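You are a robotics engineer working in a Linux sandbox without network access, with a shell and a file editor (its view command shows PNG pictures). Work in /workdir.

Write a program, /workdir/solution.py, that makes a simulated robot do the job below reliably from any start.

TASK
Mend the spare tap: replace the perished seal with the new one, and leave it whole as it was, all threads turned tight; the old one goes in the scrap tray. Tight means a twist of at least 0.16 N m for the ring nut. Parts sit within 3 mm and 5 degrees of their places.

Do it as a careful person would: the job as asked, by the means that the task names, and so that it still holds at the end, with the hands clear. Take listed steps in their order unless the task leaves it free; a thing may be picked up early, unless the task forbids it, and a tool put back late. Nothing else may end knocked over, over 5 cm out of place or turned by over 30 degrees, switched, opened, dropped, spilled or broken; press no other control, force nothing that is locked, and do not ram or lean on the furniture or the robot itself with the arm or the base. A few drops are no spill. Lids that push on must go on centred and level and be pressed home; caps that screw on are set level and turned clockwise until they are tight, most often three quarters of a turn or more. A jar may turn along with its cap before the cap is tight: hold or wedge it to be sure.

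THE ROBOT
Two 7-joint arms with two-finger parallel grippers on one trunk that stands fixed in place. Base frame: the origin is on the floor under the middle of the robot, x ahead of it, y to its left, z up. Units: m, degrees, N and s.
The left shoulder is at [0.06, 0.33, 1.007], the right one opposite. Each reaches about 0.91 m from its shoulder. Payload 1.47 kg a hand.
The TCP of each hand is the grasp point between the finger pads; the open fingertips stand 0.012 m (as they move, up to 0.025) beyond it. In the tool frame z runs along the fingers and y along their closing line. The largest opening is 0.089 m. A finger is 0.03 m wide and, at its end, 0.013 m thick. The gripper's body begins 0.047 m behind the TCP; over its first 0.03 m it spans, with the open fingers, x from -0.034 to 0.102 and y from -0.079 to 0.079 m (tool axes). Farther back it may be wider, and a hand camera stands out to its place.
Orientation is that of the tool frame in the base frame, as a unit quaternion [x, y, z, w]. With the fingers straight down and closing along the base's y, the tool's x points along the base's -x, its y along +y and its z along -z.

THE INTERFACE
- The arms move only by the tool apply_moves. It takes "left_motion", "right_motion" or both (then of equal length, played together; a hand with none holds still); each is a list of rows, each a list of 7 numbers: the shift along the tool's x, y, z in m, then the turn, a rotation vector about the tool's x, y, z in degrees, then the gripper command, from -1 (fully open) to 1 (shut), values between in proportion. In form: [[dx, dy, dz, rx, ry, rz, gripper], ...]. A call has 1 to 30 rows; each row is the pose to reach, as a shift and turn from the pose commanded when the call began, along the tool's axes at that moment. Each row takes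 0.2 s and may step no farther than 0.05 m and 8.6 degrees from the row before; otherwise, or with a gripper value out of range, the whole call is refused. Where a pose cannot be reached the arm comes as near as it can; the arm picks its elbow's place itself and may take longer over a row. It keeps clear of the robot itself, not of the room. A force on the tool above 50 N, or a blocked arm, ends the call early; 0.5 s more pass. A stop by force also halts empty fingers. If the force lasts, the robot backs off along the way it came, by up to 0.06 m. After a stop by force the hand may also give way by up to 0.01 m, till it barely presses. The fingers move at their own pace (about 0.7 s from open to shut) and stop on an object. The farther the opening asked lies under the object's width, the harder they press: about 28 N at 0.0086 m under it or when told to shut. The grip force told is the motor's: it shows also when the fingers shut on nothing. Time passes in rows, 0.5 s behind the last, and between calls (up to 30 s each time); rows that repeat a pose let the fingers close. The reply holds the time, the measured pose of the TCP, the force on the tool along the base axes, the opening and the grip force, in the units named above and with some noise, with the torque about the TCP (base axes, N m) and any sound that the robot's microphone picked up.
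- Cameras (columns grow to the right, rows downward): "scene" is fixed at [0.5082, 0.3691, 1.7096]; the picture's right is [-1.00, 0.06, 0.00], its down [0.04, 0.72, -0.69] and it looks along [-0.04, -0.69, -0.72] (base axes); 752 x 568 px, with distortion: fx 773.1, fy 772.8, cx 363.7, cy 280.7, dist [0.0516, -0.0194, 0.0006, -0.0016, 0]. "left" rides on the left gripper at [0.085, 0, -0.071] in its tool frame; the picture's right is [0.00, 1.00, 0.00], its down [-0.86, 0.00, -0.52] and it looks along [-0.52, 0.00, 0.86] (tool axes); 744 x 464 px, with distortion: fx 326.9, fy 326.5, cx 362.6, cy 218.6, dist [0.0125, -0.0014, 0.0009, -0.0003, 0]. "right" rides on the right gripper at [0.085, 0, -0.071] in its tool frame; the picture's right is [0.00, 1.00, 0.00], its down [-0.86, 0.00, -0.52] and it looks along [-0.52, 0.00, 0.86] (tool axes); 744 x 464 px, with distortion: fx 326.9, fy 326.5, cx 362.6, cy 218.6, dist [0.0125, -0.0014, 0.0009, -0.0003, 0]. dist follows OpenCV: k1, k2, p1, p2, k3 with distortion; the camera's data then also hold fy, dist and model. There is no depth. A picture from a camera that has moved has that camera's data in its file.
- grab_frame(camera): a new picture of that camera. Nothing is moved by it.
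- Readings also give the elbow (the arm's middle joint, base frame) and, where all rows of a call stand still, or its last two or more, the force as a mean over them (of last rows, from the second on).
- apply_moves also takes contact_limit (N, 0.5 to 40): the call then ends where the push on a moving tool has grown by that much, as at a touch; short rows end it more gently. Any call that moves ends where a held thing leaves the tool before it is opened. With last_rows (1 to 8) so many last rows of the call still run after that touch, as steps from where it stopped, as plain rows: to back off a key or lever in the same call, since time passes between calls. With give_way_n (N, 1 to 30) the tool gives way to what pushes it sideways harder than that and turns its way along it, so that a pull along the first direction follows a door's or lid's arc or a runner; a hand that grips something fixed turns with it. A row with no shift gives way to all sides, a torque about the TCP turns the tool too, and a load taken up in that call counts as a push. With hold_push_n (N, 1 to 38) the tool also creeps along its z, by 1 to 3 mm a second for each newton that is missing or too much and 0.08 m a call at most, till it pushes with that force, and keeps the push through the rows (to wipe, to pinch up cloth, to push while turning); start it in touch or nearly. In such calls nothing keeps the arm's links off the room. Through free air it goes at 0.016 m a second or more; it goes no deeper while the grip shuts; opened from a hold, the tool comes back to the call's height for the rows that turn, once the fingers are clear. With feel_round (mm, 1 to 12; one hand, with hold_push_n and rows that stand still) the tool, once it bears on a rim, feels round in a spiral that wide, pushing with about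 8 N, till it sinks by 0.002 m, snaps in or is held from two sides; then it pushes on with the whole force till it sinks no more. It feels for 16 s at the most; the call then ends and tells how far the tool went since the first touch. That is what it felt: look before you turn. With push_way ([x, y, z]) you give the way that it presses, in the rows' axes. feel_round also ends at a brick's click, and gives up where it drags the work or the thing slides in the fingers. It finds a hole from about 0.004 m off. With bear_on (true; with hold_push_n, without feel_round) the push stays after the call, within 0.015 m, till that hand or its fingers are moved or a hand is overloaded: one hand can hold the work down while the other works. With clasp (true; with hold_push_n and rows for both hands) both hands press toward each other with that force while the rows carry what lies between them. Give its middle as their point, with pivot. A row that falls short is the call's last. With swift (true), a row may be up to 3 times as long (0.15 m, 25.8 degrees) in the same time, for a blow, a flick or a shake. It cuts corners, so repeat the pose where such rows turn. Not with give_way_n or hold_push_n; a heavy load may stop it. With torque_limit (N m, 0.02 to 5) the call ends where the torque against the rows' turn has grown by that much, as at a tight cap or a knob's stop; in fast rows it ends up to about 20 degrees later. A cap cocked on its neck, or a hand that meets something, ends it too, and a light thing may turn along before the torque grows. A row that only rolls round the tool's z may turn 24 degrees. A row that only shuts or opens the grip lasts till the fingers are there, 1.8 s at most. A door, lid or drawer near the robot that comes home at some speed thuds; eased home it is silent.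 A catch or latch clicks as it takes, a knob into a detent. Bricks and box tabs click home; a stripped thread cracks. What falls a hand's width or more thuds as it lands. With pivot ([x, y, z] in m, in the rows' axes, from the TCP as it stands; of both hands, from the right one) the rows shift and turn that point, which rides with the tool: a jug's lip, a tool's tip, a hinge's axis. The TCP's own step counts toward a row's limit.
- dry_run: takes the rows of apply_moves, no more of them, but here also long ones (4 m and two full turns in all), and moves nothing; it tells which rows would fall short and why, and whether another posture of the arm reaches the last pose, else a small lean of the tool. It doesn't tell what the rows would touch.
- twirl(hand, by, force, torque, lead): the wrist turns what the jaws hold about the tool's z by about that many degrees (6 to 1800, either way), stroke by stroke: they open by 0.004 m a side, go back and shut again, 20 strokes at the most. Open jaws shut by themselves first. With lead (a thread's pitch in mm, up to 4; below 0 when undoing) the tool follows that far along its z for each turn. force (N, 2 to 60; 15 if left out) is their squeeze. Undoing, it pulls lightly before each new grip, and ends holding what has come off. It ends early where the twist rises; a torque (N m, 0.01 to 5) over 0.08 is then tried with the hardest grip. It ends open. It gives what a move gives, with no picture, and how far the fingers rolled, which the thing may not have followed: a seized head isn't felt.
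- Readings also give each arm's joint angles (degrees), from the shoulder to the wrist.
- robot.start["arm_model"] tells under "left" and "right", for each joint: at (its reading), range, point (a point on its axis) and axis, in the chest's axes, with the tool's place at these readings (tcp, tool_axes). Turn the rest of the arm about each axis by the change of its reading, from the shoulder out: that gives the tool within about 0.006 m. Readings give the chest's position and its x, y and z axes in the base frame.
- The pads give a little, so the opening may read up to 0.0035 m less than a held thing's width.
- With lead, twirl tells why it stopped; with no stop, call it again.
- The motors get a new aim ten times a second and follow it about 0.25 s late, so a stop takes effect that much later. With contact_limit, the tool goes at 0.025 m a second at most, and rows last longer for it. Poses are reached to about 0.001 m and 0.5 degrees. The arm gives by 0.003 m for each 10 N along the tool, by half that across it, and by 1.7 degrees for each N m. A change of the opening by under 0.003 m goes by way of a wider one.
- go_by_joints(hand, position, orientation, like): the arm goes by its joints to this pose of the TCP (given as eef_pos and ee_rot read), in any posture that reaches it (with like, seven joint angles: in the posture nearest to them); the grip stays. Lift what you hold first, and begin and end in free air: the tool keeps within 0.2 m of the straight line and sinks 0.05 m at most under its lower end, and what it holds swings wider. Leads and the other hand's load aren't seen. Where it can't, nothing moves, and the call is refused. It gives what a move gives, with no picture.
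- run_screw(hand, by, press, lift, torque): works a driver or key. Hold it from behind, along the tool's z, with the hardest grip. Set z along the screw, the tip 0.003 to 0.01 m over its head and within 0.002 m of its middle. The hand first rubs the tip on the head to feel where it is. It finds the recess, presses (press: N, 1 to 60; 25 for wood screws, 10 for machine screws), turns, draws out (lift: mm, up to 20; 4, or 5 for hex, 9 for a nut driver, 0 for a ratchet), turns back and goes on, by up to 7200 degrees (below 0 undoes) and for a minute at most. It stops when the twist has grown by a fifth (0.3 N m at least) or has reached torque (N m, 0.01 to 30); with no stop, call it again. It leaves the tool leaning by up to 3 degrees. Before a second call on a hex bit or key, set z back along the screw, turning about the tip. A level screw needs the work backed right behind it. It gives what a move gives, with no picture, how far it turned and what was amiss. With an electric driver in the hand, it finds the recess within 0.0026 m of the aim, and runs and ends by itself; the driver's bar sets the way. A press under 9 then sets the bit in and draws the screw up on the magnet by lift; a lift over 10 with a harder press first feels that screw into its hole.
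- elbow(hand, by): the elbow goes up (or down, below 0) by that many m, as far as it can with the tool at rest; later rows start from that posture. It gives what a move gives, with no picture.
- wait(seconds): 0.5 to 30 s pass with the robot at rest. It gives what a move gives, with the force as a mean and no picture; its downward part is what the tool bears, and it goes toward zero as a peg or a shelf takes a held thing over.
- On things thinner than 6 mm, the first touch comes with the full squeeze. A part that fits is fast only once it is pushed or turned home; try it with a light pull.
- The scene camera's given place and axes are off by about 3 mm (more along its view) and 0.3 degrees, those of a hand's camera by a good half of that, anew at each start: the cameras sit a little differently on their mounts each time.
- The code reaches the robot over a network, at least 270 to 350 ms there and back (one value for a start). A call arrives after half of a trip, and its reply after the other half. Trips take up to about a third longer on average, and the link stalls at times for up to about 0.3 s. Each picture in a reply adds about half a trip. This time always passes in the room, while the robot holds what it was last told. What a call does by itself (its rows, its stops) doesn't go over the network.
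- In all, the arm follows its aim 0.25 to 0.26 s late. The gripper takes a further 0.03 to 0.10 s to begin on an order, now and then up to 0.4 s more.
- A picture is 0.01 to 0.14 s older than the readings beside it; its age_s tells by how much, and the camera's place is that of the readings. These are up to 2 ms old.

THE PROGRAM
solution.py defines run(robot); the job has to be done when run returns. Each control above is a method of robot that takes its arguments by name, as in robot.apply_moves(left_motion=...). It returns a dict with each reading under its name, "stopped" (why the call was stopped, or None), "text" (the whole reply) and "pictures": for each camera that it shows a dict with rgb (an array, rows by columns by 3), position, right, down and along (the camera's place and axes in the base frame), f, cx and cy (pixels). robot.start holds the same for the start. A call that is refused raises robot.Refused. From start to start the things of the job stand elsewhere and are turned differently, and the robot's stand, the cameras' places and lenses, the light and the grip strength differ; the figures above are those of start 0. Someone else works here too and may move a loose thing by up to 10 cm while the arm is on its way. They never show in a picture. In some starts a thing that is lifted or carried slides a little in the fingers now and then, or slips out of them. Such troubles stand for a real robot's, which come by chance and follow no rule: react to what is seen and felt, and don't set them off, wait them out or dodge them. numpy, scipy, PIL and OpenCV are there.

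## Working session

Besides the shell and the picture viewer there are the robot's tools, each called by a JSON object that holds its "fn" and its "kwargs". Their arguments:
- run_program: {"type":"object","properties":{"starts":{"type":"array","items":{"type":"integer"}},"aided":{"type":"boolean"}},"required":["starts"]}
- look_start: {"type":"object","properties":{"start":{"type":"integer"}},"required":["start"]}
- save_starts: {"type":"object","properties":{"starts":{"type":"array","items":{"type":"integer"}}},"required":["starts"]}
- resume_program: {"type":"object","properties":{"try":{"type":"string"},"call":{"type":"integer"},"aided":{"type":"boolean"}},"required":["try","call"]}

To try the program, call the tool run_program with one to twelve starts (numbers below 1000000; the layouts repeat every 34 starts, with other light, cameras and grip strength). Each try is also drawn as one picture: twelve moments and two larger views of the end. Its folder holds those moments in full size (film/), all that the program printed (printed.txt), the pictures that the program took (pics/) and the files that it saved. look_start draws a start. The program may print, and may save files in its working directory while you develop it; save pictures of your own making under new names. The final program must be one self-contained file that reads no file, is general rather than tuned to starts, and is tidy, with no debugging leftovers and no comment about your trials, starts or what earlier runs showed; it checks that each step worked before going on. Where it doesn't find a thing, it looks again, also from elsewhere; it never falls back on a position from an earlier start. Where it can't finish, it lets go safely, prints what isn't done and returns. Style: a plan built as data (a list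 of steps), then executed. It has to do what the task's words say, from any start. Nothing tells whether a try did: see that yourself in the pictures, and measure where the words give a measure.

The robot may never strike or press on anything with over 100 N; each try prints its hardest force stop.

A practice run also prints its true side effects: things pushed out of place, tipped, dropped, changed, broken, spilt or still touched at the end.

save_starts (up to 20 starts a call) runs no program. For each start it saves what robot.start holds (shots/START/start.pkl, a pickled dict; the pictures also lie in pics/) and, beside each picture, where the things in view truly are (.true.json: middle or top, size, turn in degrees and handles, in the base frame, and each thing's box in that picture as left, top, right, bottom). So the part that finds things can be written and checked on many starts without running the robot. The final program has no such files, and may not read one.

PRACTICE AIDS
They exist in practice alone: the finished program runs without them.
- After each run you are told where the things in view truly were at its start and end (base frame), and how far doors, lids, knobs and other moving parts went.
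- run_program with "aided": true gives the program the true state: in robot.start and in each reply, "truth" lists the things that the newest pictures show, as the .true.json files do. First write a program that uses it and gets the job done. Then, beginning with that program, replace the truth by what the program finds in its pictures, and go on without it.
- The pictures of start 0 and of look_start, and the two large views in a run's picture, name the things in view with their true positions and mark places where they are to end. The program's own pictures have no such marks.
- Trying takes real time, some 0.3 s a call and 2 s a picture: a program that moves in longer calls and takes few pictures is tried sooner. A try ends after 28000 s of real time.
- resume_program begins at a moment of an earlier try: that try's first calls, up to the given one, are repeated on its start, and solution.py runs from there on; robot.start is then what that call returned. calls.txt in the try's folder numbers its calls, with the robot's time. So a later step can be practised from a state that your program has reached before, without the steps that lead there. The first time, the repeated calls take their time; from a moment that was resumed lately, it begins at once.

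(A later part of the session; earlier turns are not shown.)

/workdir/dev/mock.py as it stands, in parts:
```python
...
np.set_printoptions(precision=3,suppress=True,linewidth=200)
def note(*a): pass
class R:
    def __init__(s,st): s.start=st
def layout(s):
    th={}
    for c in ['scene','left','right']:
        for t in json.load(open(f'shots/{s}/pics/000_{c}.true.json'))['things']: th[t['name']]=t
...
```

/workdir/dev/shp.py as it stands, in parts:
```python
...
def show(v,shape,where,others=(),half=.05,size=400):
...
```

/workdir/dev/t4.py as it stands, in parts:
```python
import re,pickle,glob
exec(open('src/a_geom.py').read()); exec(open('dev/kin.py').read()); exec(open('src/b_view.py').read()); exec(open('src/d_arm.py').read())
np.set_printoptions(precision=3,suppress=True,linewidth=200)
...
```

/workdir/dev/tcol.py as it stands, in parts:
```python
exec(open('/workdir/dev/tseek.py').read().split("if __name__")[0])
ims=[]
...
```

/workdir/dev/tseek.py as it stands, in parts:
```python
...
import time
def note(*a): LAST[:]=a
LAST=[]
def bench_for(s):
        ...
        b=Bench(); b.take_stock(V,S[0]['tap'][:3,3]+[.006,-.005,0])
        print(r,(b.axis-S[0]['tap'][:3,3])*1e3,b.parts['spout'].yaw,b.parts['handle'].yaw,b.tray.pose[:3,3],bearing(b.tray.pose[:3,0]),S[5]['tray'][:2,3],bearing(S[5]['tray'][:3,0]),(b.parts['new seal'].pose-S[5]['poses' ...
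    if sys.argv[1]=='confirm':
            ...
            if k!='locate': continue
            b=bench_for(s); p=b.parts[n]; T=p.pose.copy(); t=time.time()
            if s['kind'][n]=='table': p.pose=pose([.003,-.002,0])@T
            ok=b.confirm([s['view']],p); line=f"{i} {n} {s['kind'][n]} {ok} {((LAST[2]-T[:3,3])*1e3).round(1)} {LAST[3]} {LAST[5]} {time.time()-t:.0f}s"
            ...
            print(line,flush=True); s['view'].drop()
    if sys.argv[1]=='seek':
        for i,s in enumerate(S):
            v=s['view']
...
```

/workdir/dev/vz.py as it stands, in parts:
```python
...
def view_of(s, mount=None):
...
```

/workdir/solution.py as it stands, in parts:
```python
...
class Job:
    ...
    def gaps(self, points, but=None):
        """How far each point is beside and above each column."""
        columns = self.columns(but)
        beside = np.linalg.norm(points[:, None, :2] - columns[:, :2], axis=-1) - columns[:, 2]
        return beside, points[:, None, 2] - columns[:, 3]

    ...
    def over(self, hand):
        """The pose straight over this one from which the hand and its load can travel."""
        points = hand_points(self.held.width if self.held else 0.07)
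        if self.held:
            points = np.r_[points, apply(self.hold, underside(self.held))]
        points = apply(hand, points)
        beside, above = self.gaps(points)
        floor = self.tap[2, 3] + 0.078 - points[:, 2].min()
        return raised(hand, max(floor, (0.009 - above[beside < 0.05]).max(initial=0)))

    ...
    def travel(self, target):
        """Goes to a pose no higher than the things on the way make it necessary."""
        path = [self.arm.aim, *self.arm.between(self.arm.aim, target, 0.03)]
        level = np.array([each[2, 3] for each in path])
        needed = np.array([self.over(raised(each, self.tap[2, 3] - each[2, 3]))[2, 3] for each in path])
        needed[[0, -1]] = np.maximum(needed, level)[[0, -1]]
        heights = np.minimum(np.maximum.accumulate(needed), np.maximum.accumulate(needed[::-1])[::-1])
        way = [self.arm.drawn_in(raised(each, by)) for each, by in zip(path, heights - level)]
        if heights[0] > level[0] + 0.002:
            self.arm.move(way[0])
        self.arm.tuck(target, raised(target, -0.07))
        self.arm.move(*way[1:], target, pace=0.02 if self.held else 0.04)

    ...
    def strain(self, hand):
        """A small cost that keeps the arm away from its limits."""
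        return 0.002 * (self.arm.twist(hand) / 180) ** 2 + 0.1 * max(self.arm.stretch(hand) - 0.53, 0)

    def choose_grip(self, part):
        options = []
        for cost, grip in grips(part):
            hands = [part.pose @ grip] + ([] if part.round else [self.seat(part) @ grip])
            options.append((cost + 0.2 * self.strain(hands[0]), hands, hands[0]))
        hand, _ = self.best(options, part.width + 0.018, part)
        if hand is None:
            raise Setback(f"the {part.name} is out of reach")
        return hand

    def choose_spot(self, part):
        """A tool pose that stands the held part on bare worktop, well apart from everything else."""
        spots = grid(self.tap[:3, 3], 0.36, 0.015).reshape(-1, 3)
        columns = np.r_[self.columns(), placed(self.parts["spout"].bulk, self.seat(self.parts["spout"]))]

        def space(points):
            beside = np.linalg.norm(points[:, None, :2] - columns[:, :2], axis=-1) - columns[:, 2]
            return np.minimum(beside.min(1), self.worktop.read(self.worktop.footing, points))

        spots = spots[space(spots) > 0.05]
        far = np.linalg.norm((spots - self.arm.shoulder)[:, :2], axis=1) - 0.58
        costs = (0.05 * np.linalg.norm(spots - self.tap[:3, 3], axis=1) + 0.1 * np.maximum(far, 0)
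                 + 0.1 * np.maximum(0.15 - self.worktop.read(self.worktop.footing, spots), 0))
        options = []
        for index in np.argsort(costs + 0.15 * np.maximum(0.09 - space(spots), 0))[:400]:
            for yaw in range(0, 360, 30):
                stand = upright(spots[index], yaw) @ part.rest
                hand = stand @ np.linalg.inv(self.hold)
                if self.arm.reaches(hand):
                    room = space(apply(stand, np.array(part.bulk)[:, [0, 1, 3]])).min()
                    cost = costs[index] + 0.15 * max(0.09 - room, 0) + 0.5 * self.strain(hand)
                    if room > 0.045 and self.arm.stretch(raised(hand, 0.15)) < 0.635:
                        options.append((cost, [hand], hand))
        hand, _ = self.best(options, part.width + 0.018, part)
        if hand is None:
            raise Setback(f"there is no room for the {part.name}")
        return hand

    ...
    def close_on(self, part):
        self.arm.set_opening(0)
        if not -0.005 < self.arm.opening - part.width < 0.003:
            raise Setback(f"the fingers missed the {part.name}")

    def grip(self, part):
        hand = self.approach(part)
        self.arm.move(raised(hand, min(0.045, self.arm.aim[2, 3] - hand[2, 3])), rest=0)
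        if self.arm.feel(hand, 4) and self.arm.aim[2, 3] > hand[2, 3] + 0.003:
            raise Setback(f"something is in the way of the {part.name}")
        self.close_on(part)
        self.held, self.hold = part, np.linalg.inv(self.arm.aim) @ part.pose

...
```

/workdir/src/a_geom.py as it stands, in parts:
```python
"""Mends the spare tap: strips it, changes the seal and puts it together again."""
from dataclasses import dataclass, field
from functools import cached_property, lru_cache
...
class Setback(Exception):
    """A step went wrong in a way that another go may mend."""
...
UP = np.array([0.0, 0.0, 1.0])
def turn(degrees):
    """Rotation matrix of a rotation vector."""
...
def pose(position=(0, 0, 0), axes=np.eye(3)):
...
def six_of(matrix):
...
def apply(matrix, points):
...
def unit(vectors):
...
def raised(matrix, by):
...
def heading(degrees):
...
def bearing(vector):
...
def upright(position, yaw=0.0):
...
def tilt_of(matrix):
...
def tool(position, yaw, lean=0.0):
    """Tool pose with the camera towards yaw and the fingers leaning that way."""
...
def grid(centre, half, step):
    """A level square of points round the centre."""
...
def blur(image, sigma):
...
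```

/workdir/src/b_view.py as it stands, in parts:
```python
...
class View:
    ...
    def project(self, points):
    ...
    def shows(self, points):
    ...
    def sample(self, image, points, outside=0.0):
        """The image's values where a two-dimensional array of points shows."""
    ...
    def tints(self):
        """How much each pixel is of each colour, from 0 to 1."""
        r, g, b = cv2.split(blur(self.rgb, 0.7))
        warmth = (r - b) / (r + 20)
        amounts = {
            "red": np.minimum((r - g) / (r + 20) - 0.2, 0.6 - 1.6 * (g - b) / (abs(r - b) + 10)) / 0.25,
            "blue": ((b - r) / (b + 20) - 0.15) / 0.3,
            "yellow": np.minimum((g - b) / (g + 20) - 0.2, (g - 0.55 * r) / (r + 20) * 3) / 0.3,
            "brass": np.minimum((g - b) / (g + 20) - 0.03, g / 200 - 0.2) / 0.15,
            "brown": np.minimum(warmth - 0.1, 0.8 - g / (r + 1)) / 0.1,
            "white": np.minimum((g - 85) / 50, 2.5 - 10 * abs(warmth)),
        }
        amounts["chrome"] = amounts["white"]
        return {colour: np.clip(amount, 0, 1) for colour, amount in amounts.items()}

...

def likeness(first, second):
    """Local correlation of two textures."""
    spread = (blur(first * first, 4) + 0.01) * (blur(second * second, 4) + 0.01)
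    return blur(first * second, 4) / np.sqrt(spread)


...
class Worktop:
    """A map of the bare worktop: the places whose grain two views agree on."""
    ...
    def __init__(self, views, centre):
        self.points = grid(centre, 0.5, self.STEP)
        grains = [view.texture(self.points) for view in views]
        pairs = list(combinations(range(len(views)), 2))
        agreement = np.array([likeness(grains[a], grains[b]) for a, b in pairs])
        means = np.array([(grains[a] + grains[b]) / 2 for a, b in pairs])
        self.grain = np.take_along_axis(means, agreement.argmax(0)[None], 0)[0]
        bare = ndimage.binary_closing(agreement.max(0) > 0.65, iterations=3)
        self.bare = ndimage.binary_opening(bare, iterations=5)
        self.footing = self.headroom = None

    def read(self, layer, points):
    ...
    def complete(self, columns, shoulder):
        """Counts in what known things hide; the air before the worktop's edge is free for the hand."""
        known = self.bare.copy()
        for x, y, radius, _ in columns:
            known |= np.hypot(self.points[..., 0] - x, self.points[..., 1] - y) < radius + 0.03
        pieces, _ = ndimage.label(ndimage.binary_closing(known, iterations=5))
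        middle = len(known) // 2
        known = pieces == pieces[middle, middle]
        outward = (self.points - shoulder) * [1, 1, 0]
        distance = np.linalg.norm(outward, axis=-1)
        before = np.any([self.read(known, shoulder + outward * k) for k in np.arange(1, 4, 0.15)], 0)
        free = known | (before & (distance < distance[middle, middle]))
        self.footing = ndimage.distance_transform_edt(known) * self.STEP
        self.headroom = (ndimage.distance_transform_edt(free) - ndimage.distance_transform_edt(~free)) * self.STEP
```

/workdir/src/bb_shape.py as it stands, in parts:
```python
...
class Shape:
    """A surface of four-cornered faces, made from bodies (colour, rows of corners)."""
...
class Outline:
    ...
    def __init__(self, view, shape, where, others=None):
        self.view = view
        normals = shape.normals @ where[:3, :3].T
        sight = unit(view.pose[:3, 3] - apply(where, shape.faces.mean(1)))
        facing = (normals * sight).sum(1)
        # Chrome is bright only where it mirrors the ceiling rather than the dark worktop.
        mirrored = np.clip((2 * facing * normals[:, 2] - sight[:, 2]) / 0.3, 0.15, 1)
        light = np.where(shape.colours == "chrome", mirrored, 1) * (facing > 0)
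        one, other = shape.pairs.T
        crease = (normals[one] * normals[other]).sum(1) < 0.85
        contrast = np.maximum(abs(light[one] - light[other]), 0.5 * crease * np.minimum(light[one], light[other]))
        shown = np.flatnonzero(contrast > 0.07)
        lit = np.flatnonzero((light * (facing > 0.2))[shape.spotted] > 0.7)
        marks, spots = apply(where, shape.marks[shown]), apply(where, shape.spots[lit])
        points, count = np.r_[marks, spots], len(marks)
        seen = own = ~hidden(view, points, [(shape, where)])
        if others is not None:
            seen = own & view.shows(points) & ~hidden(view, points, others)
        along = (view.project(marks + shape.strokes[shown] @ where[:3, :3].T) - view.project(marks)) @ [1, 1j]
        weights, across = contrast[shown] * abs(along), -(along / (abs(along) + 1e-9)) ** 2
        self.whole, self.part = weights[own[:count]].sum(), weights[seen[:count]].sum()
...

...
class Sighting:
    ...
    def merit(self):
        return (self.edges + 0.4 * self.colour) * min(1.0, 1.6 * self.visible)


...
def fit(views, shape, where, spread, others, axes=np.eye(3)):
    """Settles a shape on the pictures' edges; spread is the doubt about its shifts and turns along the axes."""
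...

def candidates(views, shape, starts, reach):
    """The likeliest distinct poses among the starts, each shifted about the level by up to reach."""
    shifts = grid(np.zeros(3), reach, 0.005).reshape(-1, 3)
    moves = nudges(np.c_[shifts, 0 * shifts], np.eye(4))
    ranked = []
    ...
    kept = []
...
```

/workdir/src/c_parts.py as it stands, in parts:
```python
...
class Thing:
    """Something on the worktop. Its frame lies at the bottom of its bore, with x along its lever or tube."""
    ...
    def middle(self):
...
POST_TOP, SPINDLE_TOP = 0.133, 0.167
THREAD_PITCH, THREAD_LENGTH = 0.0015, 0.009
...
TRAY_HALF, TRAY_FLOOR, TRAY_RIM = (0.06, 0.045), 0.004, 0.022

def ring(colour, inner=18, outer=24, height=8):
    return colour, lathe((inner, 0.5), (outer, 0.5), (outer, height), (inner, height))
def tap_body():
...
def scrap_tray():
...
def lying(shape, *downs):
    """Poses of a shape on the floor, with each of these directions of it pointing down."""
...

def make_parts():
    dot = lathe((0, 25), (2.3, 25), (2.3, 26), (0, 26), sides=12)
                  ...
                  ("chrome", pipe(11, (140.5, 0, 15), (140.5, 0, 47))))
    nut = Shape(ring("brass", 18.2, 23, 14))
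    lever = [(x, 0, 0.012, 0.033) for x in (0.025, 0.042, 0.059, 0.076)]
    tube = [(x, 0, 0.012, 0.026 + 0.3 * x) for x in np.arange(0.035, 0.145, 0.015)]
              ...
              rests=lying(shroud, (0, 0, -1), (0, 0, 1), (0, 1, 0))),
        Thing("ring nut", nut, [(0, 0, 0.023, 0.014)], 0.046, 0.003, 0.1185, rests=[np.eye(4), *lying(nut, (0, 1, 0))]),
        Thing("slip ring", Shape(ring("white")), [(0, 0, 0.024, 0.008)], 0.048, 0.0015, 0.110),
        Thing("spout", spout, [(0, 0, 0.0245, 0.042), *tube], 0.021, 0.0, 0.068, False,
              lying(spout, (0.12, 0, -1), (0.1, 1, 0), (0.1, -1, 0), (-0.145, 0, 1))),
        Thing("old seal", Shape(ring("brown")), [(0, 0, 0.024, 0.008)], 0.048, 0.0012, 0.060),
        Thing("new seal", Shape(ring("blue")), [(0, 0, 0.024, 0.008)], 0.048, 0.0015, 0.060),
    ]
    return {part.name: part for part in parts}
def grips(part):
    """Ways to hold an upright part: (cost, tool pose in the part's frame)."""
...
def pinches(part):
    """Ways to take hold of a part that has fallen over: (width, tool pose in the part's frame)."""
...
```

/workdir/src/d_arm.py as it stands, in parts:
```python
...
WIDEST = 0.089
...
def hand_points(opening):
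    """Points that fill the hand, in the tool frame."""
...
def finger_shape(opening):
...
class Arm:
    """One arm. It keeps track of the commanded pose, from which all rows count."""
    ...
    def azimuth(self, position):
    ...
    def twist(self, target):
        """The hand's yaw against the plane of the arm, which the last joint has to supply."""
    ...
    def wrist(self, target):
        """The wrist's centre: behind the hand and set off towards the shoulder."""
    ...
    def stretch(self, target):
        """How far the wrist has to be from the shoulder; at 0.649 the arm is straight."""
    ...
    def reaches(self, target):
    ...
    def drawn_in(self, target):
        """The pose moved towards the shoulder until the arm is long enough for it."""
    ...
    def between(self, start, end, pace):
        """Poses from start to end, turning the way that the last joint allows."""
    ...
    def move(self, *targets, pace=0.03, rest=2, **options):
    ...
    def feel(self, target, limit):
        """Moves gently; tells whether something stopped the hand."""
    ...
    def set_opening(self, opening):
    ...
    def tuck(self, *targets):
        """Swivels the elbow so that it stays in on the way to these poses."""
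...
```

```bash
cd /workdir; python3 - <<'EOF'
import re
def sub(f,a,b):
    s=open(f).read(); assert a in s,(f,a); open(f,'w').write(s.replace(a,b,1))
sub('src/a_geom.py','from dataclasses','from copy import copy\nfrom dataclasses')
sub('src/b_view.py','''"brass": np.minimum((g - b) / (g + 20) - 0.03, g / 200 - 0.2) / 0.15,''','''"brass": np.maximum(np.minimum((g - b) / (g + 20) - 0.03, g / 200 - 0.3) / 0.15, (g - 180) / 30),''')
sub('src/b_view.py','''

def likeness(''','''
    def without(self, faces):
        """The view with no edge and no colour where these faces show."""
        cover = np.zeros(self.shade.shape, np.uint8)
        for corners in np.rint(self.project(faces[self.shows(faces).any(1)])).astype(np.int32):
            cv2.fillConvexPoly(cover, corners, 1)
        free = 1 - cv2.dilate(cover, np.ones((7, 7)))
        rest = copy(self)
        rest.edges = [layer * free[..., None] for layer in self.edges]
        rest.tints = {colour: layer * free for colour, layer in self.tints.items()}
        return rest


def likeness(''')
sub('src/bb_shape.py','''        # Chrome is bright only''','''        # Bare metal is bright only''')
sub('src/bb_shape.py','''np.where(shape.colours == "chrome", mirrored, 1)''','''np.where(np.isin(shape.colours, ("chrome", "brass")), mirrored, 1)''')
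sub('src/bb_shape.py','''        return (self.edges + 0.4 * self.colour) * min(1.0, 1.6 * self.visible)''','''        return (self.edges + 0.4 * self.colour) * min(1.0, 1.6 * self.visible) * min(1.0, 0.4 + 2 * self.colour)''')
sub('src/bb_shape.py','''def candidates(views, shape, starts, reach):
    """The likeliest distinct poses among the starts, each shifted about the level by up to reach."""
    shifts = grid(np.zeros(3), reach, 0.005).reshape(-1, 3)''','''def candidates(views, shape, starts, reach, step=0.005):
    """The likeliest distinct poses among the starts, each shifted about the level by up to reach."""
    shifts = grid(np.zeros(3), reach, step).reshape(-1, 3)''')
sub('src/c_parts.py','''def make_parts():''','''def plain_ring(name, colour, bite, seat, inner=18, outer=24, height=8):
    shape = Shape(ring(colour, inner, outer, height))
    return Thing(name, shape, [(0, 0, outer / 1000, height / 1000)], outer / 500, bite, seat,
                 rests=[np.eye(4), *lying(shape, (0, 1, 0))])


def make_parts():''')
sub('src/c_parts.py','''    nut = Shape(ring("brass", 18.2, 23, 14))
''','')
sub('src/c_parts.py','''        Thing("ring nut", nut, [(0, 0, 0.023, 0.014)], 0.046, 0.003, 0.1185, rests=[np.eye(4), *lying(nut, (0, 1, 0))]),
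        Thing("slip ring", Shape(ring("white")), [(0, 0, 0.024, 0.008)], 0.048, 0.0015, 0.110),
''','''        plain_ring("ring nut", "brass", 0.003, 0.1185, 18.2, 23, 14),
        plain_ring("slip ring", "white", 0.0015, 0.110),
''')
sub('src/c_parts.py','''        Thing("old seal", Shape(ring("brown")), [(0, 0, 0.024, 0.008)], 0.048, 0.0012, 0.060),
        Thing("new seal", Shape(ring("blue")), [(0, 0, 0.024, 0.008)], 0.048, 0.0015, 0.060),
''','''        plain_ring("old seal", "brown", 0.0012, 0.060),
        plain_ring("new seal", "blue", 0.0015, 0.060),
''')
sub('src/c_parts.py','def ring(colour, inner=18, outer=24, height=8):','def ring(colour, inner, outer, height):')
EOF
cat > src/e_bench.py <<'EOF'


# ---------------------------------------------------------------- the bench

class Bench:
    """What is known of the things on the worktop, and how pictures put that right."""

    CONVINCING = 0.6

    def __init__(self):
        self.parts, self.tap, self.tray = make_parts(), tap_body(), scrap_tray()
        self.worktop = None

    @property
    def axis(self):
        """The point of the worktop under the tap's post."""
        return self.tap.pose[:3, 3]

    def things(self, *but):
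        every = self.tap, self.tray, *self.parts.values()
        return [thing for thing in every if thing not in but and thing.pose is not None]

    def columns(self, *but):
        return np.concatenate([thing.columns(thing.pose) for thing in self.things(*but)])

    def seat(self, part):
        return upright(self.axis + UP * part.seat, part.yaw)

    def height(self, part):
        return part.pose[2, 3] - self.axis[2]

    def off_axis(self, thing):
        return np.inf if thing.pose is None else np.hypot(*(thing.pose[:3, 3] - self.axis)[:2])

    def on_post(self, part):
        return self.off_axis(part) < 0.025 and self.height(part) > 0.05

    def seated(self, part):
        """Whether the part lies level at its place; the nut may still be up on its thread."""
        slack = 0.0035 + THREAD_LENGTH * (part.name == "ring nut")
        return self.on_post(part) and tilt_of(part.pose) < 6 and self.height(part) < part.seat + slack

    def in_tray(self, part):
        offset = apply(np.linalg.inv(self.tray.pose), part.middle)
        return (abs(offset[:2]) < np.subtract(TRAY_HALF, 0.02)).all() and offset[2] < 0.015

    def screens(self, view, thing):
        """Everything else that may hide a thing in a view, as (shape, pose)."""
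        return [(each.shape, each.pose) for each in self.things(thing)] + [(finger_shape(view.opening), view.hand)]

    def settle(self, views, thing, where, spread, axes=np.eye(3)):
        """Fits a thing near a pose; spread is the doubt in mm and degrees."""
        spread = np.multiply(spread, [0.001] * 3 + [1] * 3)
        return fit(views, thing.shape, where, spread, lambda view: self.screens(view, thing), axes)

    def accept(self, thing, sightings):
        """Believes the best sighting if it is convincing."""
        best = max(sightings, key=lambda sighting: sighting.merit, default=None)
        note_sighting(thing, best)
        if best is None or best.merit < self.CONVINCING:
            return False
        thing.pose = best.pose
        return True

    # ------------------------------------------------------------ on the worktop

    def on_worktop(self, views, thing, where):
        """A sighting near a pose on the worktop; the thing may also lean on something."""
        turns = 0 if thing.round and abs(where[2, 2]) > 0.9 else 3
        flat = self.settle(views, thing, where, [2.5, 2.5, 0.7, 0, 0, turns])
        if flat.edges > 0.5 or flat.merit < 0.35:
            return flat
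        leaning = self.settle(views, thing, raised(flat.pose, 0.003), [3, 3, 3, 8, 8, turns])
        return leaning if leaning.edges > flat.edges + 0.12 and self.possible(thing, leaning.pose) else flat

    def possible(self, thing, where):
        """Whether a thing can lie there: neither in the air, nor in the worktop, nor beyond its edge."""
        lowest = apply(where, thing.shape.faces)[..., 2].min() - self.axis[2]
        within = self.worktop is None or self.worktop.read(self.worktop.margin, apply(where, thing.shape.middle)) > -0.03
        return within and -0.003 < lowest < 0.04

    def search(self, views, thing, starts, reach, step, count):
        """Whether the pictures show the thing within reach of one of these poses, leaving out all that is known."""
        def known(view):
            faces = np.concatenate([apply(where, shape.faces) for shape, where in self.screens(view, thing)])
            return faces[faces[..., 2].max(1) > self.axis[2] + 0.007]

        likely = candidates([view.without(known(view)) for view in views], thing.shape, starts, reach, step)
        likely = (where for where in likely if self.possible(thing, where))
        return self.accept(thing, [self.on_worktop(views, thing, where) for where in islice(likely, count)])

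    def seek(self, views, thing, centre, reach):
        """Whether the pictures show the thing, lying in any way, round that point of the worktop."""
        views = [view for view in views if view.shows(centre)]
        starts = [upright(centre, yaw) @ rest for rest in thing.rests
                  for yaw in ([0] if thing.round and abs(rest[2, 2]) > 0.9 else range(0, 360, 6))]
        return bool(views) and self.search(views, thing, starts, reach, 0.005, 8)

    def confirm(self, views, thing):
        """Whether the pictures show the thing where it is thought to be."""
        if self.on_post(thing):
            return self.accept(thing, [self.settle(views, thing, thing.pose, [0.7, 0.7, 1, 0, 0, 3 * (not thing.round)])])
        return thing.pose is not None and self.search(views, thing, [thing.pose], 0.008, 0.002, 1)

    # ------------------------------------------------------------ on the post

    def along_post(self, views, part):
        """Whether the pictures show the part on the post, at its place or caught higher up."""
        yaw, turns = (0, 0) if part.round else (bearing(part.pose[:3, 0]), 3)
        home = self.settle(views, part, upright(self.axis + UP * part.seat, yaw), [0.7, 0.7, 1, 0, 0, turns])
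        starts = [upright(self.axis + UP * height, yaw) @ pose(axes=turn(heading(way) * tilt))
                  for height in np.arange(part.seat + 0.003, SPINDLE_TOP + 0.004, 0.004)
                  for tilt, way in ((0, 0), *product([15], range(0, 360, 60)))]
        caught = [self.settle(views, part, where, [1.5, 1.5, 2, 5, 5, turns])
                  for where in islice(candidates(views, part.shape, starts, 0.005), 4)]
        caught = [each for each in caught if each.merit > home.merit + 0.12 and each.pose[2, 3] > home.pose[2, 3] + 0.003]
        return self.accept(part, [home, *caught])

    def sight_post(self, view, held):
        """Moves the tap, with what is on it, to where this picture shows the top of its post."""
        top = UP * POST_TOP
        sighting = self.settle([view], self.tap, self.tap.pose, [1, 1, 0, 0.3, 0.3, 0])
        shift = (apply(sighting.pose, top) - apply(self.tap.pose, top)) * [1, 1, 0]
        note_post(self, shift, sighting)
        if sighting.edges > 0.25 and np.linalg.norm(shift) < 0.004:
            for thing in self.tap, *filter(self.on_post, self.things(self.tap, held)):
                thing.pose = pose(shift) @ thing.pose

    def in_fingers(self, view, part):
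        """Whether the picture shows the held part, which may have slid or tipped between the pads."""
        axes, turns = view.hand[:3, :3], 2 * (not part.round)
        steady = self.settle([view], part, part.pose, [1.5, 0.7, 1, 0, 0, turns], axes)
        tipped = [self.settle([view], part, part.pose, [size, 0.7, size, size / 2, 2 * size, turns * size / 2], axes)
                  for size in ((2.5,) if steady.edges > 0.5 else (2.5, 5, 8))]
        tipped = [each for each in tipped if each.edges > steady.edges + 0.03
                  and np.linalg.norm(six_of(np.linalg.inv(part.pose) @ each.pose)[3:]) > 3.5]
        return self.accept(part, [steady, *tipped])

    def take_stock(self, views, stand):
        """Finds the tap with the parts on it and the things beside it, and maps the worktop."""
        parts = self.parts
        self.tap.pose = upright(stand)
        for name, spread in ("tap", 5), ("shroud", 1.5):
            thing = parts.get(name, self.tap)
            sighting = self.settle(views, thing, self.seat(thing), [spread, spread, 0, 0, 0, 0])
            self.tap.pose = raised(sighting.pose, -thing.seat)
        for part in parts.values():
            if part.round and part.name != "new seal":
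                part.pose = self.seat(part)
        for part in parts["handle"], parts["spout"]:
            starts = [self.seat(part) @ upright(0, yaw) for yaw in range(0, 360, 5)]
            where = next(candidates(views[1::2], part.shape, starts, 0))
            if not self.accept(part, [self.settle(views, part, where, [0.5, 0.5, 0.5, 0, 0, 2])]):
                raise Setback(f"the tap's {part.name} is not to be seen")
            part.yaw = bearing(part.pose[:3, 0])
            part.pose = self.seat(part)
        self.tap.pose = upright(self.axis, parts["spout"].yaw)
        points = grid(self.axis + UP * 0.008, 0.4, 0.004)
        for thing in self.tray, parts["new seal"]:
            shades = np.sort([view.sample(view.tints[thing.shape.colours[0]], points) for view in views], 0)
            peak = points.reshape(-1, 3)[blur(shades[-3], 5).argmax()]
            self.seek(views, thing, peak - UP * 0.008, 0.03)
        self.worktop = Worktop(views, self.axis)
EOF
python3 - <<'EOF'
def sub(f,a,b):
    s=open(f).read(); assert a in s,(f,a); open(f,'w').write(s.replace(a,b,1))
f='/workdir/src/b_view.py'
sub(f,'''        self.footing = self.headroom = None
''','''        self.margin = self.headroom = None
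''')
sub(f,'''        self.footing = ndimage.distance_transform_edt(known) * self.STEP
        self.headroom = (ndimage.distance_transform_edt(free) - ndimage.distance_transform_edt(~free)) * self.STEP
''','''        self.margin, self.headroom = (self.depth(area) for area in (known, free))

    def depth(self, area):
        """How far each place lies inside an area; negative outside."""
        return (ndimage.distance_transform_edt(area) - ndimage.distance_transform_edt(~area)) * self.STEP
''')
f='/workdir/dev/tseek.py'
sub(f,'''def note(*a): LAST[:]=a
''','''def note(*a): pass
def note_post(b,shift,s): POST[:]=[shift,s]
POST=[]
def note_sighting(t,s):
    LAST[:]=[0,0,np.zeros(3),0,0,np.zeros(4)] if s is None else [0,0,s.pose[:3,3],round(tilt_of(s.pose)),0,np.round([s.edges,s.colour,s.visible,s.merit],2)]
''')
sub(f,'''        if sys.argv[1]=='seek':''' if False else '''    if sys.argv[1]=='seek':''','''    if sys.argv[1]=='seek':
        V=[view_of(s,S[6]['mount']) for s in S[:6]]; b=bench_for(S[5]); W=Worktop(V,b.axis); W.complete(b.columns(),np.array([.06,-.33,1.007])); del V''')
sub(f,'''b=bench_for(s); p=b.parts[n]; T=p.pose.copy(); t=time.time()
                there''','''b=bench_for(s); b.worktop=W; p=b.parts[n]; T=p.pose.copy(); t=time.time()
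                there''')
EOF
export OMP_NUM_THREADS=1 OPENBLAS_NUM_THREADS=1
(timeout 550 python3 dev/tseek.py seek 016_start44 > /tmp/s44.txt 2>&1; python3 dev/tseek.py confirm 016_start35 >> /tmp/s44.txt 2>&1) & timeout 550 python3 dev/tseek.py seek 016_start35 > /tmp/s35.txt 2>&1; wait; cat /tmp/s35.txt /tmp/s44.txt
```

```text
6 -handle:[0.24 0.82 0.82 0.57] -shroud:[0.53 1.   0.67 0.93] e114 t90 !! -ring nut:[0.45 1.   0.94 0.85] e164 t90 !! -slip ring:[0.58 0.59 1.   0.82] e109 t76 !! -spout:[0.36 0.97 0.66 0.74] e74 t7 !! -old seal:[0.48 0.04 0.98 0.24] -new seal:[0.49 0.   0.93 0.2 ]
10 +new seal:[0.64 0.   0.65 0.26] e133 t90 !!
14 +new seal:[0.73 0.99 0.44 0.79] e1 t0
18 +ring nut:[0.78 1.   0.51 0.96] e2 t0 -slip ring:[0.13 1.   1.   0.53] -spout:[0.35 0.92 0.59 0.68] e51 t90 !! -old seal:[0.35 0.1  0.93 0.23] +new seal:[0.79 1.   0.96 1.19] e0 t0
22 +ring nut:[0.83 0.86 1.   1.18] e1 t0
26 +ring nut:[0.83 0.91 1.   1.2 ] e1 t0
30 -handle:[0.52 0.63 1.   0.77] e295 t175 !! -shroud:[0.2 1.  1.  0.6] -ring nut:[0.2  0.96 0.97 0.58] -slip ring:[0.12 0.97 1.   0.51] -spout:[0.36 0.67 0.71 0.63] e289 t172 !! +old seal:[0.42 0.62 0.92 0.67] e31 t90 +new seal:[0.85 1.   1.   1.25] e1 t0
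34 +shroud:[0.37 1.   0.47 0.58] e47 t78 !! +spout:[0.5  0.79 1.   0.82] e1 t7
38 +slip ring:[0.82 0.96 1.   1.21] e1 t0
42 +handle:[0.69 0.99 0.86 1.09] e1 t0 -shroud:[0.2  0.57 1.   0.43] +ring nut:[0.84 0.98 1.   1.23] e1 t0 -slip ring:[0.31 0.61 0.88 0.55] -spout:[0.16 0.44 1.   0.33] -new seal:[0.44 0.   0.83 0.18]
46
48 -handle:[0.2  0.61 0.77 0.44] +shroud:[0.62 0.87 1.   0.97] e2 t0 -ring nut:[0.47 1.   0.44 0.61] e203 t90 !! -slip ring:[0.16 0.98 0.94 0.55] -spout:[0.09 0.56 0.62 0.31] -new seal:[0.53 0.   0.64 0.21]
52 +handle:[0.7  0.98 1.   1.1 ] e1 t0 +old seal:[0.55 0.74 0.65 0.84] e32 t90
6 -handle:[0.29 0.5  0.96 0.49] -shroud:[0.49 0.97 0.66 0.88] e112 t90 !! -ring nut:[0.44 0.   0.77 0.18] -slip ring:[0.24 0.41 1.   0.41] -spout:[0.34 0.91 0.73 0.71] e75 t7 !! -old seal:[0.28 0.03 0.75 0.13]
10 +handle:[0.68 0.99 0.59 1.02] e1 t0
14 +handle:[0.67 0.96 0.72 1.05] e0 t0 +shroud:[0.51 0.86 0.81 0.85] e1 t0
18 +handle:[0.69 0.99 0.56 0.97] e1 t0 +shroud:[0.48 0.8  0.91 0.8 ] e1 t0 +ring nut:[0.78 0.99 1.   1.18] e0 t0 -slip ring:[0.15 1.   1.   0.55] -spout:[0.13 0.96 1.   0.51] -old seal:[0.64 0.2  0.6  0.56]
22 +ring nut:[0.85 0.99 1.   1.24] e0 t0 +new seal:[0.75 0.98 1.   1.14] e1 t0
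26
30 +ring nut:[0.72 1.   1.   1.12] e1 t0 -slip ring:[0.14 1.   1.   0.54] -spout:[0.2  0.66 0.87 0.47] +new seal:[0.85 1.   1.   1.25] e1 t0
34 +spout:[0.59 0.82 1.   0.91] e2 t7
38 +slip ring:[0.83 0.6  1.   1.07] e1 t0
42 +shroud:[0.63 0.93 1.   1.  ] e2 t0 +ring nut:[0.77 1.   1.   1.17] e1 t0 -slip ring:[0.58 0.96 1.   0.97] e243 t88 !! -spout:[0.26 0.68 0.64 0.53] -new seal:[0.59 0.   1.   0.24]
46 +handle:[0.69 0.96 0.66 1.08] e0 t0 +shroud:[0.27 0.87 0.8  0.62] e28 t90
48 +handle:[0.72 0.99 0.88 1.11] e1 t0 +shroud:[0.5  0.99 1.   0.9 ] e1 t0 -ring nut:[0.16 0.62 1.   0.41] -slip ring:[0.57 0.97 1.   0.96] e195 t90 !! -spout:[0.12 0.87 1.   0.47] -old seal:[0.58 0.   1.   0.23] -new seal:[0.58 0.   1.   0.23]
52 +handle:[0.66 0.92 1.   1.03] e1 t0 +old seal:[0.61 0.7  0.63 0.89] e1 t0
6 handle seat True [0.5 0.1 1.6] 0 [0.52 0.82 1.   0.84] 1s
9 handle table True [ 1.  -0.6  0.1] 0 [0.7  0.98 1.   1.09] 1s | absent [0.09 0.   1.   0.04]
10 shroud seat True [ 0.7 -0.3  0.8] 0 [0.55 0.97 0.86 0.94] 1s
13 shroud table True [ 1.1 -0.1  1.3] 0 [0.64 0.87 1.   0.99] 1s | absent [0.05 0.05 0.97 0.03]
14 ring nut seat True [ 1.  -0.5  1.1] 0 [0.66 0.99 0.8  1.06] 0s
17 ring nut table True [ 0.4 -1.  -0.2] 0 [0.84 0.95 1.   1.23] 1s | absent [0.14 0.13 1.   0.13]
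18 slip ring seat True [1.7 1.3 1.9] 0 [0.58 0.93 0.67 0.95] 1s
21 slip ring table True [ 0.7 -0.2  0.8] 0 [0.78 0.99 1.   1.18] 1s | absent [0.11 0.08 1.   0.08]
22 spout seat True [0.6 0.1 0.3] 0 [0.5  0.83 0.81 0.83] 1s
25 spout table True [ 1.1  0.1 -0.4] 7 [0.51 0.78 1.   0.82] 1s | absent [0.1  0.11 0.77 0.09]
26 old seal seat False [ 0.8 -0.9  0.1] 0 [0.42 0.32 0.4  0.36] 1s
29 old seal table True [ 1.  -0.6  0.5] 0 [0.6  0.65 1.   0.86] 0s | absent [0.17 0.05 0.37 0.06]
30 new seal table True [0.5 0.5 1.2] 0 [0.85 1.   1.   1.25] 1s | absent [0.07 0.03 1.   0.04]
33 new seal seat True [1.7 0.1 0.4] 0 [0.69 0.8  0.68 1.01] 1s
34 spout table True [ 1.1 -0.  -0.1] 7 [0.5  0.79 1.   0.82] 1s | absent [0.13 0.23 0.75 0.19]
37 spout seat True [ 0.4 -0.1  1.2] 0 [0.52 0.88 0.81 0.87] 1s
38 slip ring table True [ 0.7 -0.2  0.9] 0 [0.82 0.96 1.   1.21] 1s | absent [0.08 0.12 1.   0.08]
41 slip ring seat True [0.5 1.4 2.7] 0 [0.63 0.96 0.66 1.01] 1s
42 ring nut table True [ 0.8 -0.9 -0. ] 0 [0.84 0.98 1.   1.23] 1s | absent [0.16 0.16 1.   0.16]
45 ring nut post True [ 0.7 -0.6  0.6] 0 [0.77 0.98 0.88 1.16] 1s
46 ring nut post True [ 0.8 -0.5  0.3] 0 [0.75 1.   0.88 1.15] 1s
47 ring nut seat True [ 0.2 -0.3  2. ] 0 [0.62 0.94 0.8  1.  ] 1s
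48 shroud table True [ 1.5 -0.7  1.3] 0 [0.62 0.87 1.   0.96] 1s | absent [0.05 0.05 1.   0.03]
51 shroud seat True [ 0.9 -0.3  1. ] 0 [0.57 0.97 0.87 0.96] 1s
52 handle table True [ 1.2 -0.5  0.6] 0 [0.7  0.98 1.   1.1 ] 1s | absent [0.1  0.01 1.   0.05]
55 handle seat True [ 0.5 -0.1  1.2] 0 [0.54 0.82 1.   0.87] 1s
```

```bash
cd /workdir; cat > src/f_job.py <<'EOF'


# ---------------------------------------------------------------- finding room and finding things

class Scout:
    """Moves the working arm about the bench without touching anything, and looks for things."""

    def __init__(self, robot):
        self.bench = Bench()
        self.arms = [Arm(robot, side) for side in ("left", "right")]
        self.arm = self.arms[0]
        self.held = self.hold = None        # the part in the fingers and its pose in the tool frame
        self.span = WIDEST                  # how far the fingers are apart, or will be
        self.stances = []                   # where pictures have been taken from

    def gaps(self, points, but=None):
        """How far each point is beside and above each column."""
        columns = self.bench.columns(but, self.held)
        beside = np.linalg.norm(points[:, None, :2] - columns[:, :2], axis=-1) - columns[:, 2]
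        return beside, points[:, None, 2] - columns[:, 3]

    def clearance(self, hand, opening, but):
        points, worktop = apply(hand, hand_points(opening)), self.bench.worktop
        forearm = self.arm.wrist(hand) + heading(self.arm.azimuth(hand[:3, 3]) - 90 * self.arm.hand_sign) * 0.11
        unknown = worktop.read(worktop.headroom, np.r_[points, [forearm]]).min() - 0.01
        return min(np.maximum(*self.gaps(points, but)).min(), unknown)

    def over(self, hand):
        """The pose straight over this one from which the hand and its load can travel."""
        points = hand_points(self.span)
        if self.held:
            points = np.r_[points, apply(self.hold, self.held.shape.spots)]
        points = apply(hand, points)
        beside, above = self.gaps(points)
        floor = self.bench.axis[2] + 0.078 - points[:, 2].min()
        return raised(hand, max(floor, (0.009 - above[beside < 0.05]).max(initial=0)))

    def usable(self, hand):
        return self.arm.reaches(hand) and self.arm.reaches(self.over(hand))

    def strain(self, hand):
        """A small cost that keeps the arm away from its limits."""
        return 0.002 * (self.arm.twist(hand) / 180) ** 2 + 0.1 * max(self.arm.stretch(hand) - 0.53, 0)

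    def best(self, options, but):
        """Of (cost, opening, hand poses), the one that leaves the most room for the least cost, and that room."""
        best, chosen, its_room = -np.inf, None, -np.inf
        for option in sorted(options, key=lambda option: option[0]):
            cost, opening, hands = option
            if 0.015 - cost <= best:
                break
            if all(map(self.usable, hands)):
                room = min(0.015, *(self.clearance(hand, opening, but) for hand in hands))
                if room - cost + 3 * min(room, 0) > best:
                    best, chosen, its_room = room - cost + 3 * min(room, 0), option, room
        return chosen, its_room

    def travel(self, target):
        """Goes to a pose no higher than the things on the way make it necessary."""
        path = [self.arm.aim, *self.arm.between(self.arm.aim, target, 0.03)]
        level = np.array([each[2, 3] for each in path])
        needed = np.array([self.over(raised(each, self.bench.axis[2] - each[2, 3]))[2, 3] for each in path])
        needed[[0, -1]] = np.maximum(needed, level)[[0, -1]]
        heights = np.minimum(np.maximum.accumulate(needed), np.maximum.accumulate(needed[::-1])[::-1])
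        way = [self.arm.drawn_in(raised(each, by)) for each, by in zip(path, heights - level)]
        if heights[0] > level[0] + 0.002:
            self.arm.move(way[0])
        self.arm.tuck(target, raised(target, -0.07))
        self.arm.move(*way[1:], target, pace=0.02 if self.held else 0.04)

    def look(self):
        view = self.arm.look()
        self.stances.append(view.pose[:3, 3])
        if self.held:
            self.held.pose = view.hand @ self.hold
        return view

    def look_at(self, point, thing, leans=(0, 20, 40)):
        """A picture of that point, in a list, from a free place not tried lately; an empty list if there is none."""
        around = point + heading(np.arange(0, 360, 60)) * 0.045 + UP * 0.01
        options = []
        for yaw, lean in product(range(0, 360, 30), leans):
            camera = tool(0, yaw, lean) @ self.arm.camera
            hand = self.over(tool(point - apply(camera, np.array([0, -0.05, 0.27])), yaw, lean))
            eye = (hand @ self.arm.camera)[:3, 3]
            sights = np.linspace(around, eye, 25)
            blocked = (np.maximum(*self.gaps(sights.reshape(-1, 3), thing)).min(1) < 0).reshape(25, -1).any(0)
            near = min([np.linalg.norm(eye - other) for other in self.stances[-6:]] + [0.12])
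            options.append((0.012 * blocked.mean() - 0.1 * near + 0.5 * self.strain(hand), self.span, [hand]))
        chosen, room = self.best(options, None)
        if room < 0.005:
            return []
        self.travel(chosen[2][0])
        return [self.look()]

    def inspect(self, thing):
        """Whether a thing is where it is thought to be, or at least on the post if it was near that."""
        bench = self.bench
        if bench.confirm([self.look()], thing):
            return True
        if bench.off_axis(thing) > 0.06 or bench.height(thing) < 0.05:
            return False
        views = [view for _ in range(2) for view in self.look_at(bench.axis + UP * 0.12, thing, (0, 55))]
        return bool(views) and bench.along_post(views, thing)

    def hunt(self, thing):
        """Looks from two sides at ever farther patches of the worktop."""
        bench = self.bench
        last = bench.axis if thing.pose is None else np.r_[thing.middle[:2], bench.axis[2]]
        patches = sorted(grid(last, 0.4, 0.2).reshape(-1, 3), key=lambda patch: np.linalg.norm(patch - last))
        for patch in patches[:1] + patches[:21]:
            if bench.worktop.read(bench.worktop.margin, patch) > -0.08:
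                if bench.seek(self.look_at(patch, thing) + self.look_at(patch, thing), thing, patch, 0.125):
                    return
        if not bench.seated(thing):
            raise Setback(f"the {thing.name} is nowhere to be seen")

    def locate(self, thing):
        if not self.inspect(thing):
            self.hunt(thing)

    def arrive(self, thing, choose):
        """Goes over the hand pose chosen for a thing, and again if the thing turns out to be elsewhere."""
        for _ in range(4):
            hand, was, looks = choose(), thing.pose, len(self.stances)
            self.travel(self.over(hand))
            self.locate(thing)
            hand = thing.pose @ np.linalg.inv(was) @ hand
            if len(self.stances) == looks + 1 and np.linalg.norm((hand - self.arm.aim)[:2, 3]) < 0.012:
                return hand
        raise Setback(f"the {thing.name} is hard to make out")


# ---------------------------------------------------------------- handling the parts

class Handler(Scout):
    """Takes parts up and puts them down, by sight and by touch."""

    def __init__(self, robot):
        super().__init__(robot)
        self.width = 0.0            # of the part between the fingers
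        self.makeshift = False      # whether the grip only serves to stand the part up
        self.wary = False           # whether the step in hand has already gone wrong once

    def landing(self, part, hold, width):
        """The most upright pose on a level floor in which the hand can leave a part, and the tilt that remains."""
        goal = hold[:3, :3] @ part.rests[0][2, :3]
        ups = np.r_[[goal], unit(grid(-UP, 2.0, 0.2).reshape(-1, 3))]
        room = (hand_points(width) @ ups.T).min(0) - (apply(hold, part.shape.spots) @ ups.T).min(0)
        tilts = np.degrees(np.arccos(np.clip(ups @ goal, -1, 1)))
        index = np.argmin(tilts + 1e3 * (ups[:, 2] > -0.45) + 1e5 * np.maximum(-0.0015 - room, 0))
        return lying(part.shape, -ups[index] @ hold[:3, :3])[0], tilts[index]

    def choose_grip(self, part):
        """The hand's pose for taking a part up; sets how far the fingers open for it."""
        def options(cost, width, hands):
            if apply(hands[0], hand_points(width))[:, 2].min() < self.bench.axis[2]:
                return []
            return [(cost + 0.2 * self.strain(hands[0]) + extra, width + play, hands)
                    for play, extra in ((0.018, 0), (0.009, 0.006))]

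        places = [part.pose] + ([] if part.round else [self.bench.seat(part)])
        proper = [option for cost, grip in grips(part)
                  for option in options(cost, part.width, [place @ grip for place in places])]
        chosen, room = self.best([] if part.tipped else proper, part)
        self.width, self.makeshift = part.width, False
        if room < -0.002 and not self.bench.seated(part):
            widths, others = {}, []
            for width, grip in pinches(part):
                if self.arm.reaches(part.pose @ grip) and (part.pose @ grip)[2, 2] < -0.5:
                    tilt = self.landing(part, np.linalg.inv(grip), width)[1]
                    others += options(tilt * 3e-4, width, [part.pose @ grip])
                    widths[width + 0.018] = widths[width + 0.009] = width
            other, its_room = self.best(others, part)
            if its_room > room + 0.002:
                chosen, self.width, self.makeshift = other, widths[other[1]], True
        if chosen is None:
            raise Setback(f"the {part.name} is out of reach")
        self.span = chosen[1]
        self.arm.ask_opening(self.span)
        return chosen[2][0]

    def choose_spot(self, part, rest):
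        """Where to stand the held part on bare worktop, well apart from everything else."""
        bench, spout = self.bench, self.bench.parts["spout"]
        columns = np.r_[bench.columns(part), spout.columns(bench.seat(spout))]

        def space(points):
            beside = np.linalg.norm(points[:, None, :2] - columns[:, :2], axis=-1) - columns[:, 2]
            return np.minimum(beside.min(1), bench.worktop.read(bench.worktop.margin, points))

        spots = grid(bench.axis, 0.36, 0.015).reshape(-1, 3)
        spots = spots[space(spots) > 0.05]
        far = np.linalg.norm((spots - self.arm.shoulder)[:, :2], axis=1) - 0.58
        costs = (0.05 * np.linalg.norm(spots - bench.axis, axis=1) + 0.1 * np.maximum(far, 0)
                 + 0.1 * np.maximum(0.15 - bench.worktop.read(bench.worktop.margin, spots), 0))
        options, next_grip = [], next(grips(part))[1]
        for index, yaw in product(np.argsort(costs + 0.15 * np.maximum(0.09 - space(spots), 0))[:400], range(0, 360, 30)):
            stand = upright(spots[index], yaw) @ rest
            hand = stand @ np.linalg.inv(self.hold)
            if self.arm.reaches(hand) and (part.round or tilt_of(rest) > 40 or self.arm.reaches(stand @ next_grip)):
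                room = space(apply(stand, np.array(part.bulk)[:, [0, 1, 3]])).min()
                cost = costs[index] + 0.15 * max(0.09 - room, 0) + 0.5 * self.strain(hand)
                if room > 0.045 and self.arm.stretch(raised(hand, 0.15)) < 0.635:
                    options.append((cost, self.width + 0.018, [hand]))
        chosen, _ = self.best(options, part)
        if chosen is None:
            raise Setback(f"there is no room for the {part.name}")
        return chosen[2][0] @ self.hold

    def close_on(self, part):
        self.arm.set_opening(0)
        if not max(self.width - 0.005, 0.001) < self.arm.opening < self.width + 0.004:
            raise Setback(f"the fingers missed the {part.name}")

    def grip(self, part):
        if self.bench.seated(part) and not self.wary:
            self.travel(self.over(self.choose_grip(part)))
            was, hand = part.pose, self.choose_grip(part)
            self.bench.sight_post(self.look(), None)
            hand = part.pose @ np.linalg.inv(was) @ hand
        else:
            hand = self.arrive(part, lambda: self.choose_grip(part))
        self.arm.move(raised(hand, self.arm.aim[2, 3] - hand[2, 3]), raised(hand, min(0.045, self.arm.aim[2, 3] - hand[2, 3])), rest=0)
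        if self.arm.feel(hand, 4) and self.arm.aim[2, 3] > hand[2, 3] + 0.003:
            raise Setback(f"something is in the way of the {part.name}")
        self.close_on(part)
        self.take(part)

    def take(self, part):
        """Notes how the part lies between the fingers, which have centred it."""
        self.held, self.hold, self.span = part, np.linalg.inv(self.arm.measured) @ part.pose, self.width
        if not self.makeshift and part.name != "spout":
            self.hold[1, 3] = 0

    @property
    def empty_handed(self):
        return self.arm.opening < max(self.width - 0.008, 0.001)

    def check_hold(self):
        self.held.pose = self.arm.measured @ self.hold
        if self.empty_handed:
            raise Setback(f"the {self.held.name} slipped out of the fingers")

    def measure_hold(self, view=None):
        self.check_hold()
        view = view or self.look()
        if self.bench.in_fingers(view, self.held):
            self.hold = np.linalg.inv(view.hand) @ self.held.pose

    def release(self):
        part, self.held = self.held, None
        part.pose, self.span = self.arm.measured @ self.hold, self.width + 0.014
        self.arm.set_opening(self.span)
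        if part.tipped or self.makeshift:
            self.arm.move(self.arm.aim @ pose(UP * -0.04), pace=0.015)
        self.arm.move(self.over(self.arm.aim), pace=0.02)

    def set_down(self, stand):
        """Lowers the held part, from over that pose, until it touches."""
        part = self.held
        self.measure_hold()
        rest, tilt = self.landing(part, self.hold, self.width)
        hands = [upright(np.r_[apply(stand, part.shape.middle)[:2], 0], yaw) @ rest @ np.linalg.inv(self.hold)
                 for yaw in range(0, 360, 2)]
        hand = raised(max(hands, key=lambda each: (each * self.arm.aim)[:3, :3].sum()), self.bench.axis[2])
        self.arm.move(self.over(hand), raised(hand, 0.02), pace=0.02, rest=0)
        self.arm.feel(raised(hand, -0.008), 2.5)
        self.check_hold()
        if self.arm.aim[2, 3] > hand[2, 3] + 0.005:
            raise Setback(f"something lies where the {part.name} is to go")
        self.release()
        return tilt

    def put_aside(self, part):
        stand = self.choose_spot(part, self.landing(part, self.hold, self.width)[0])
        self.travel(self.over(stand @ np.linalg.inv(self.hold)))
        if self.set_down(stand) > 10:
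            self.hunt(part)
        else:
            self.locate(part)
EOF
```

```text
(no output)
```

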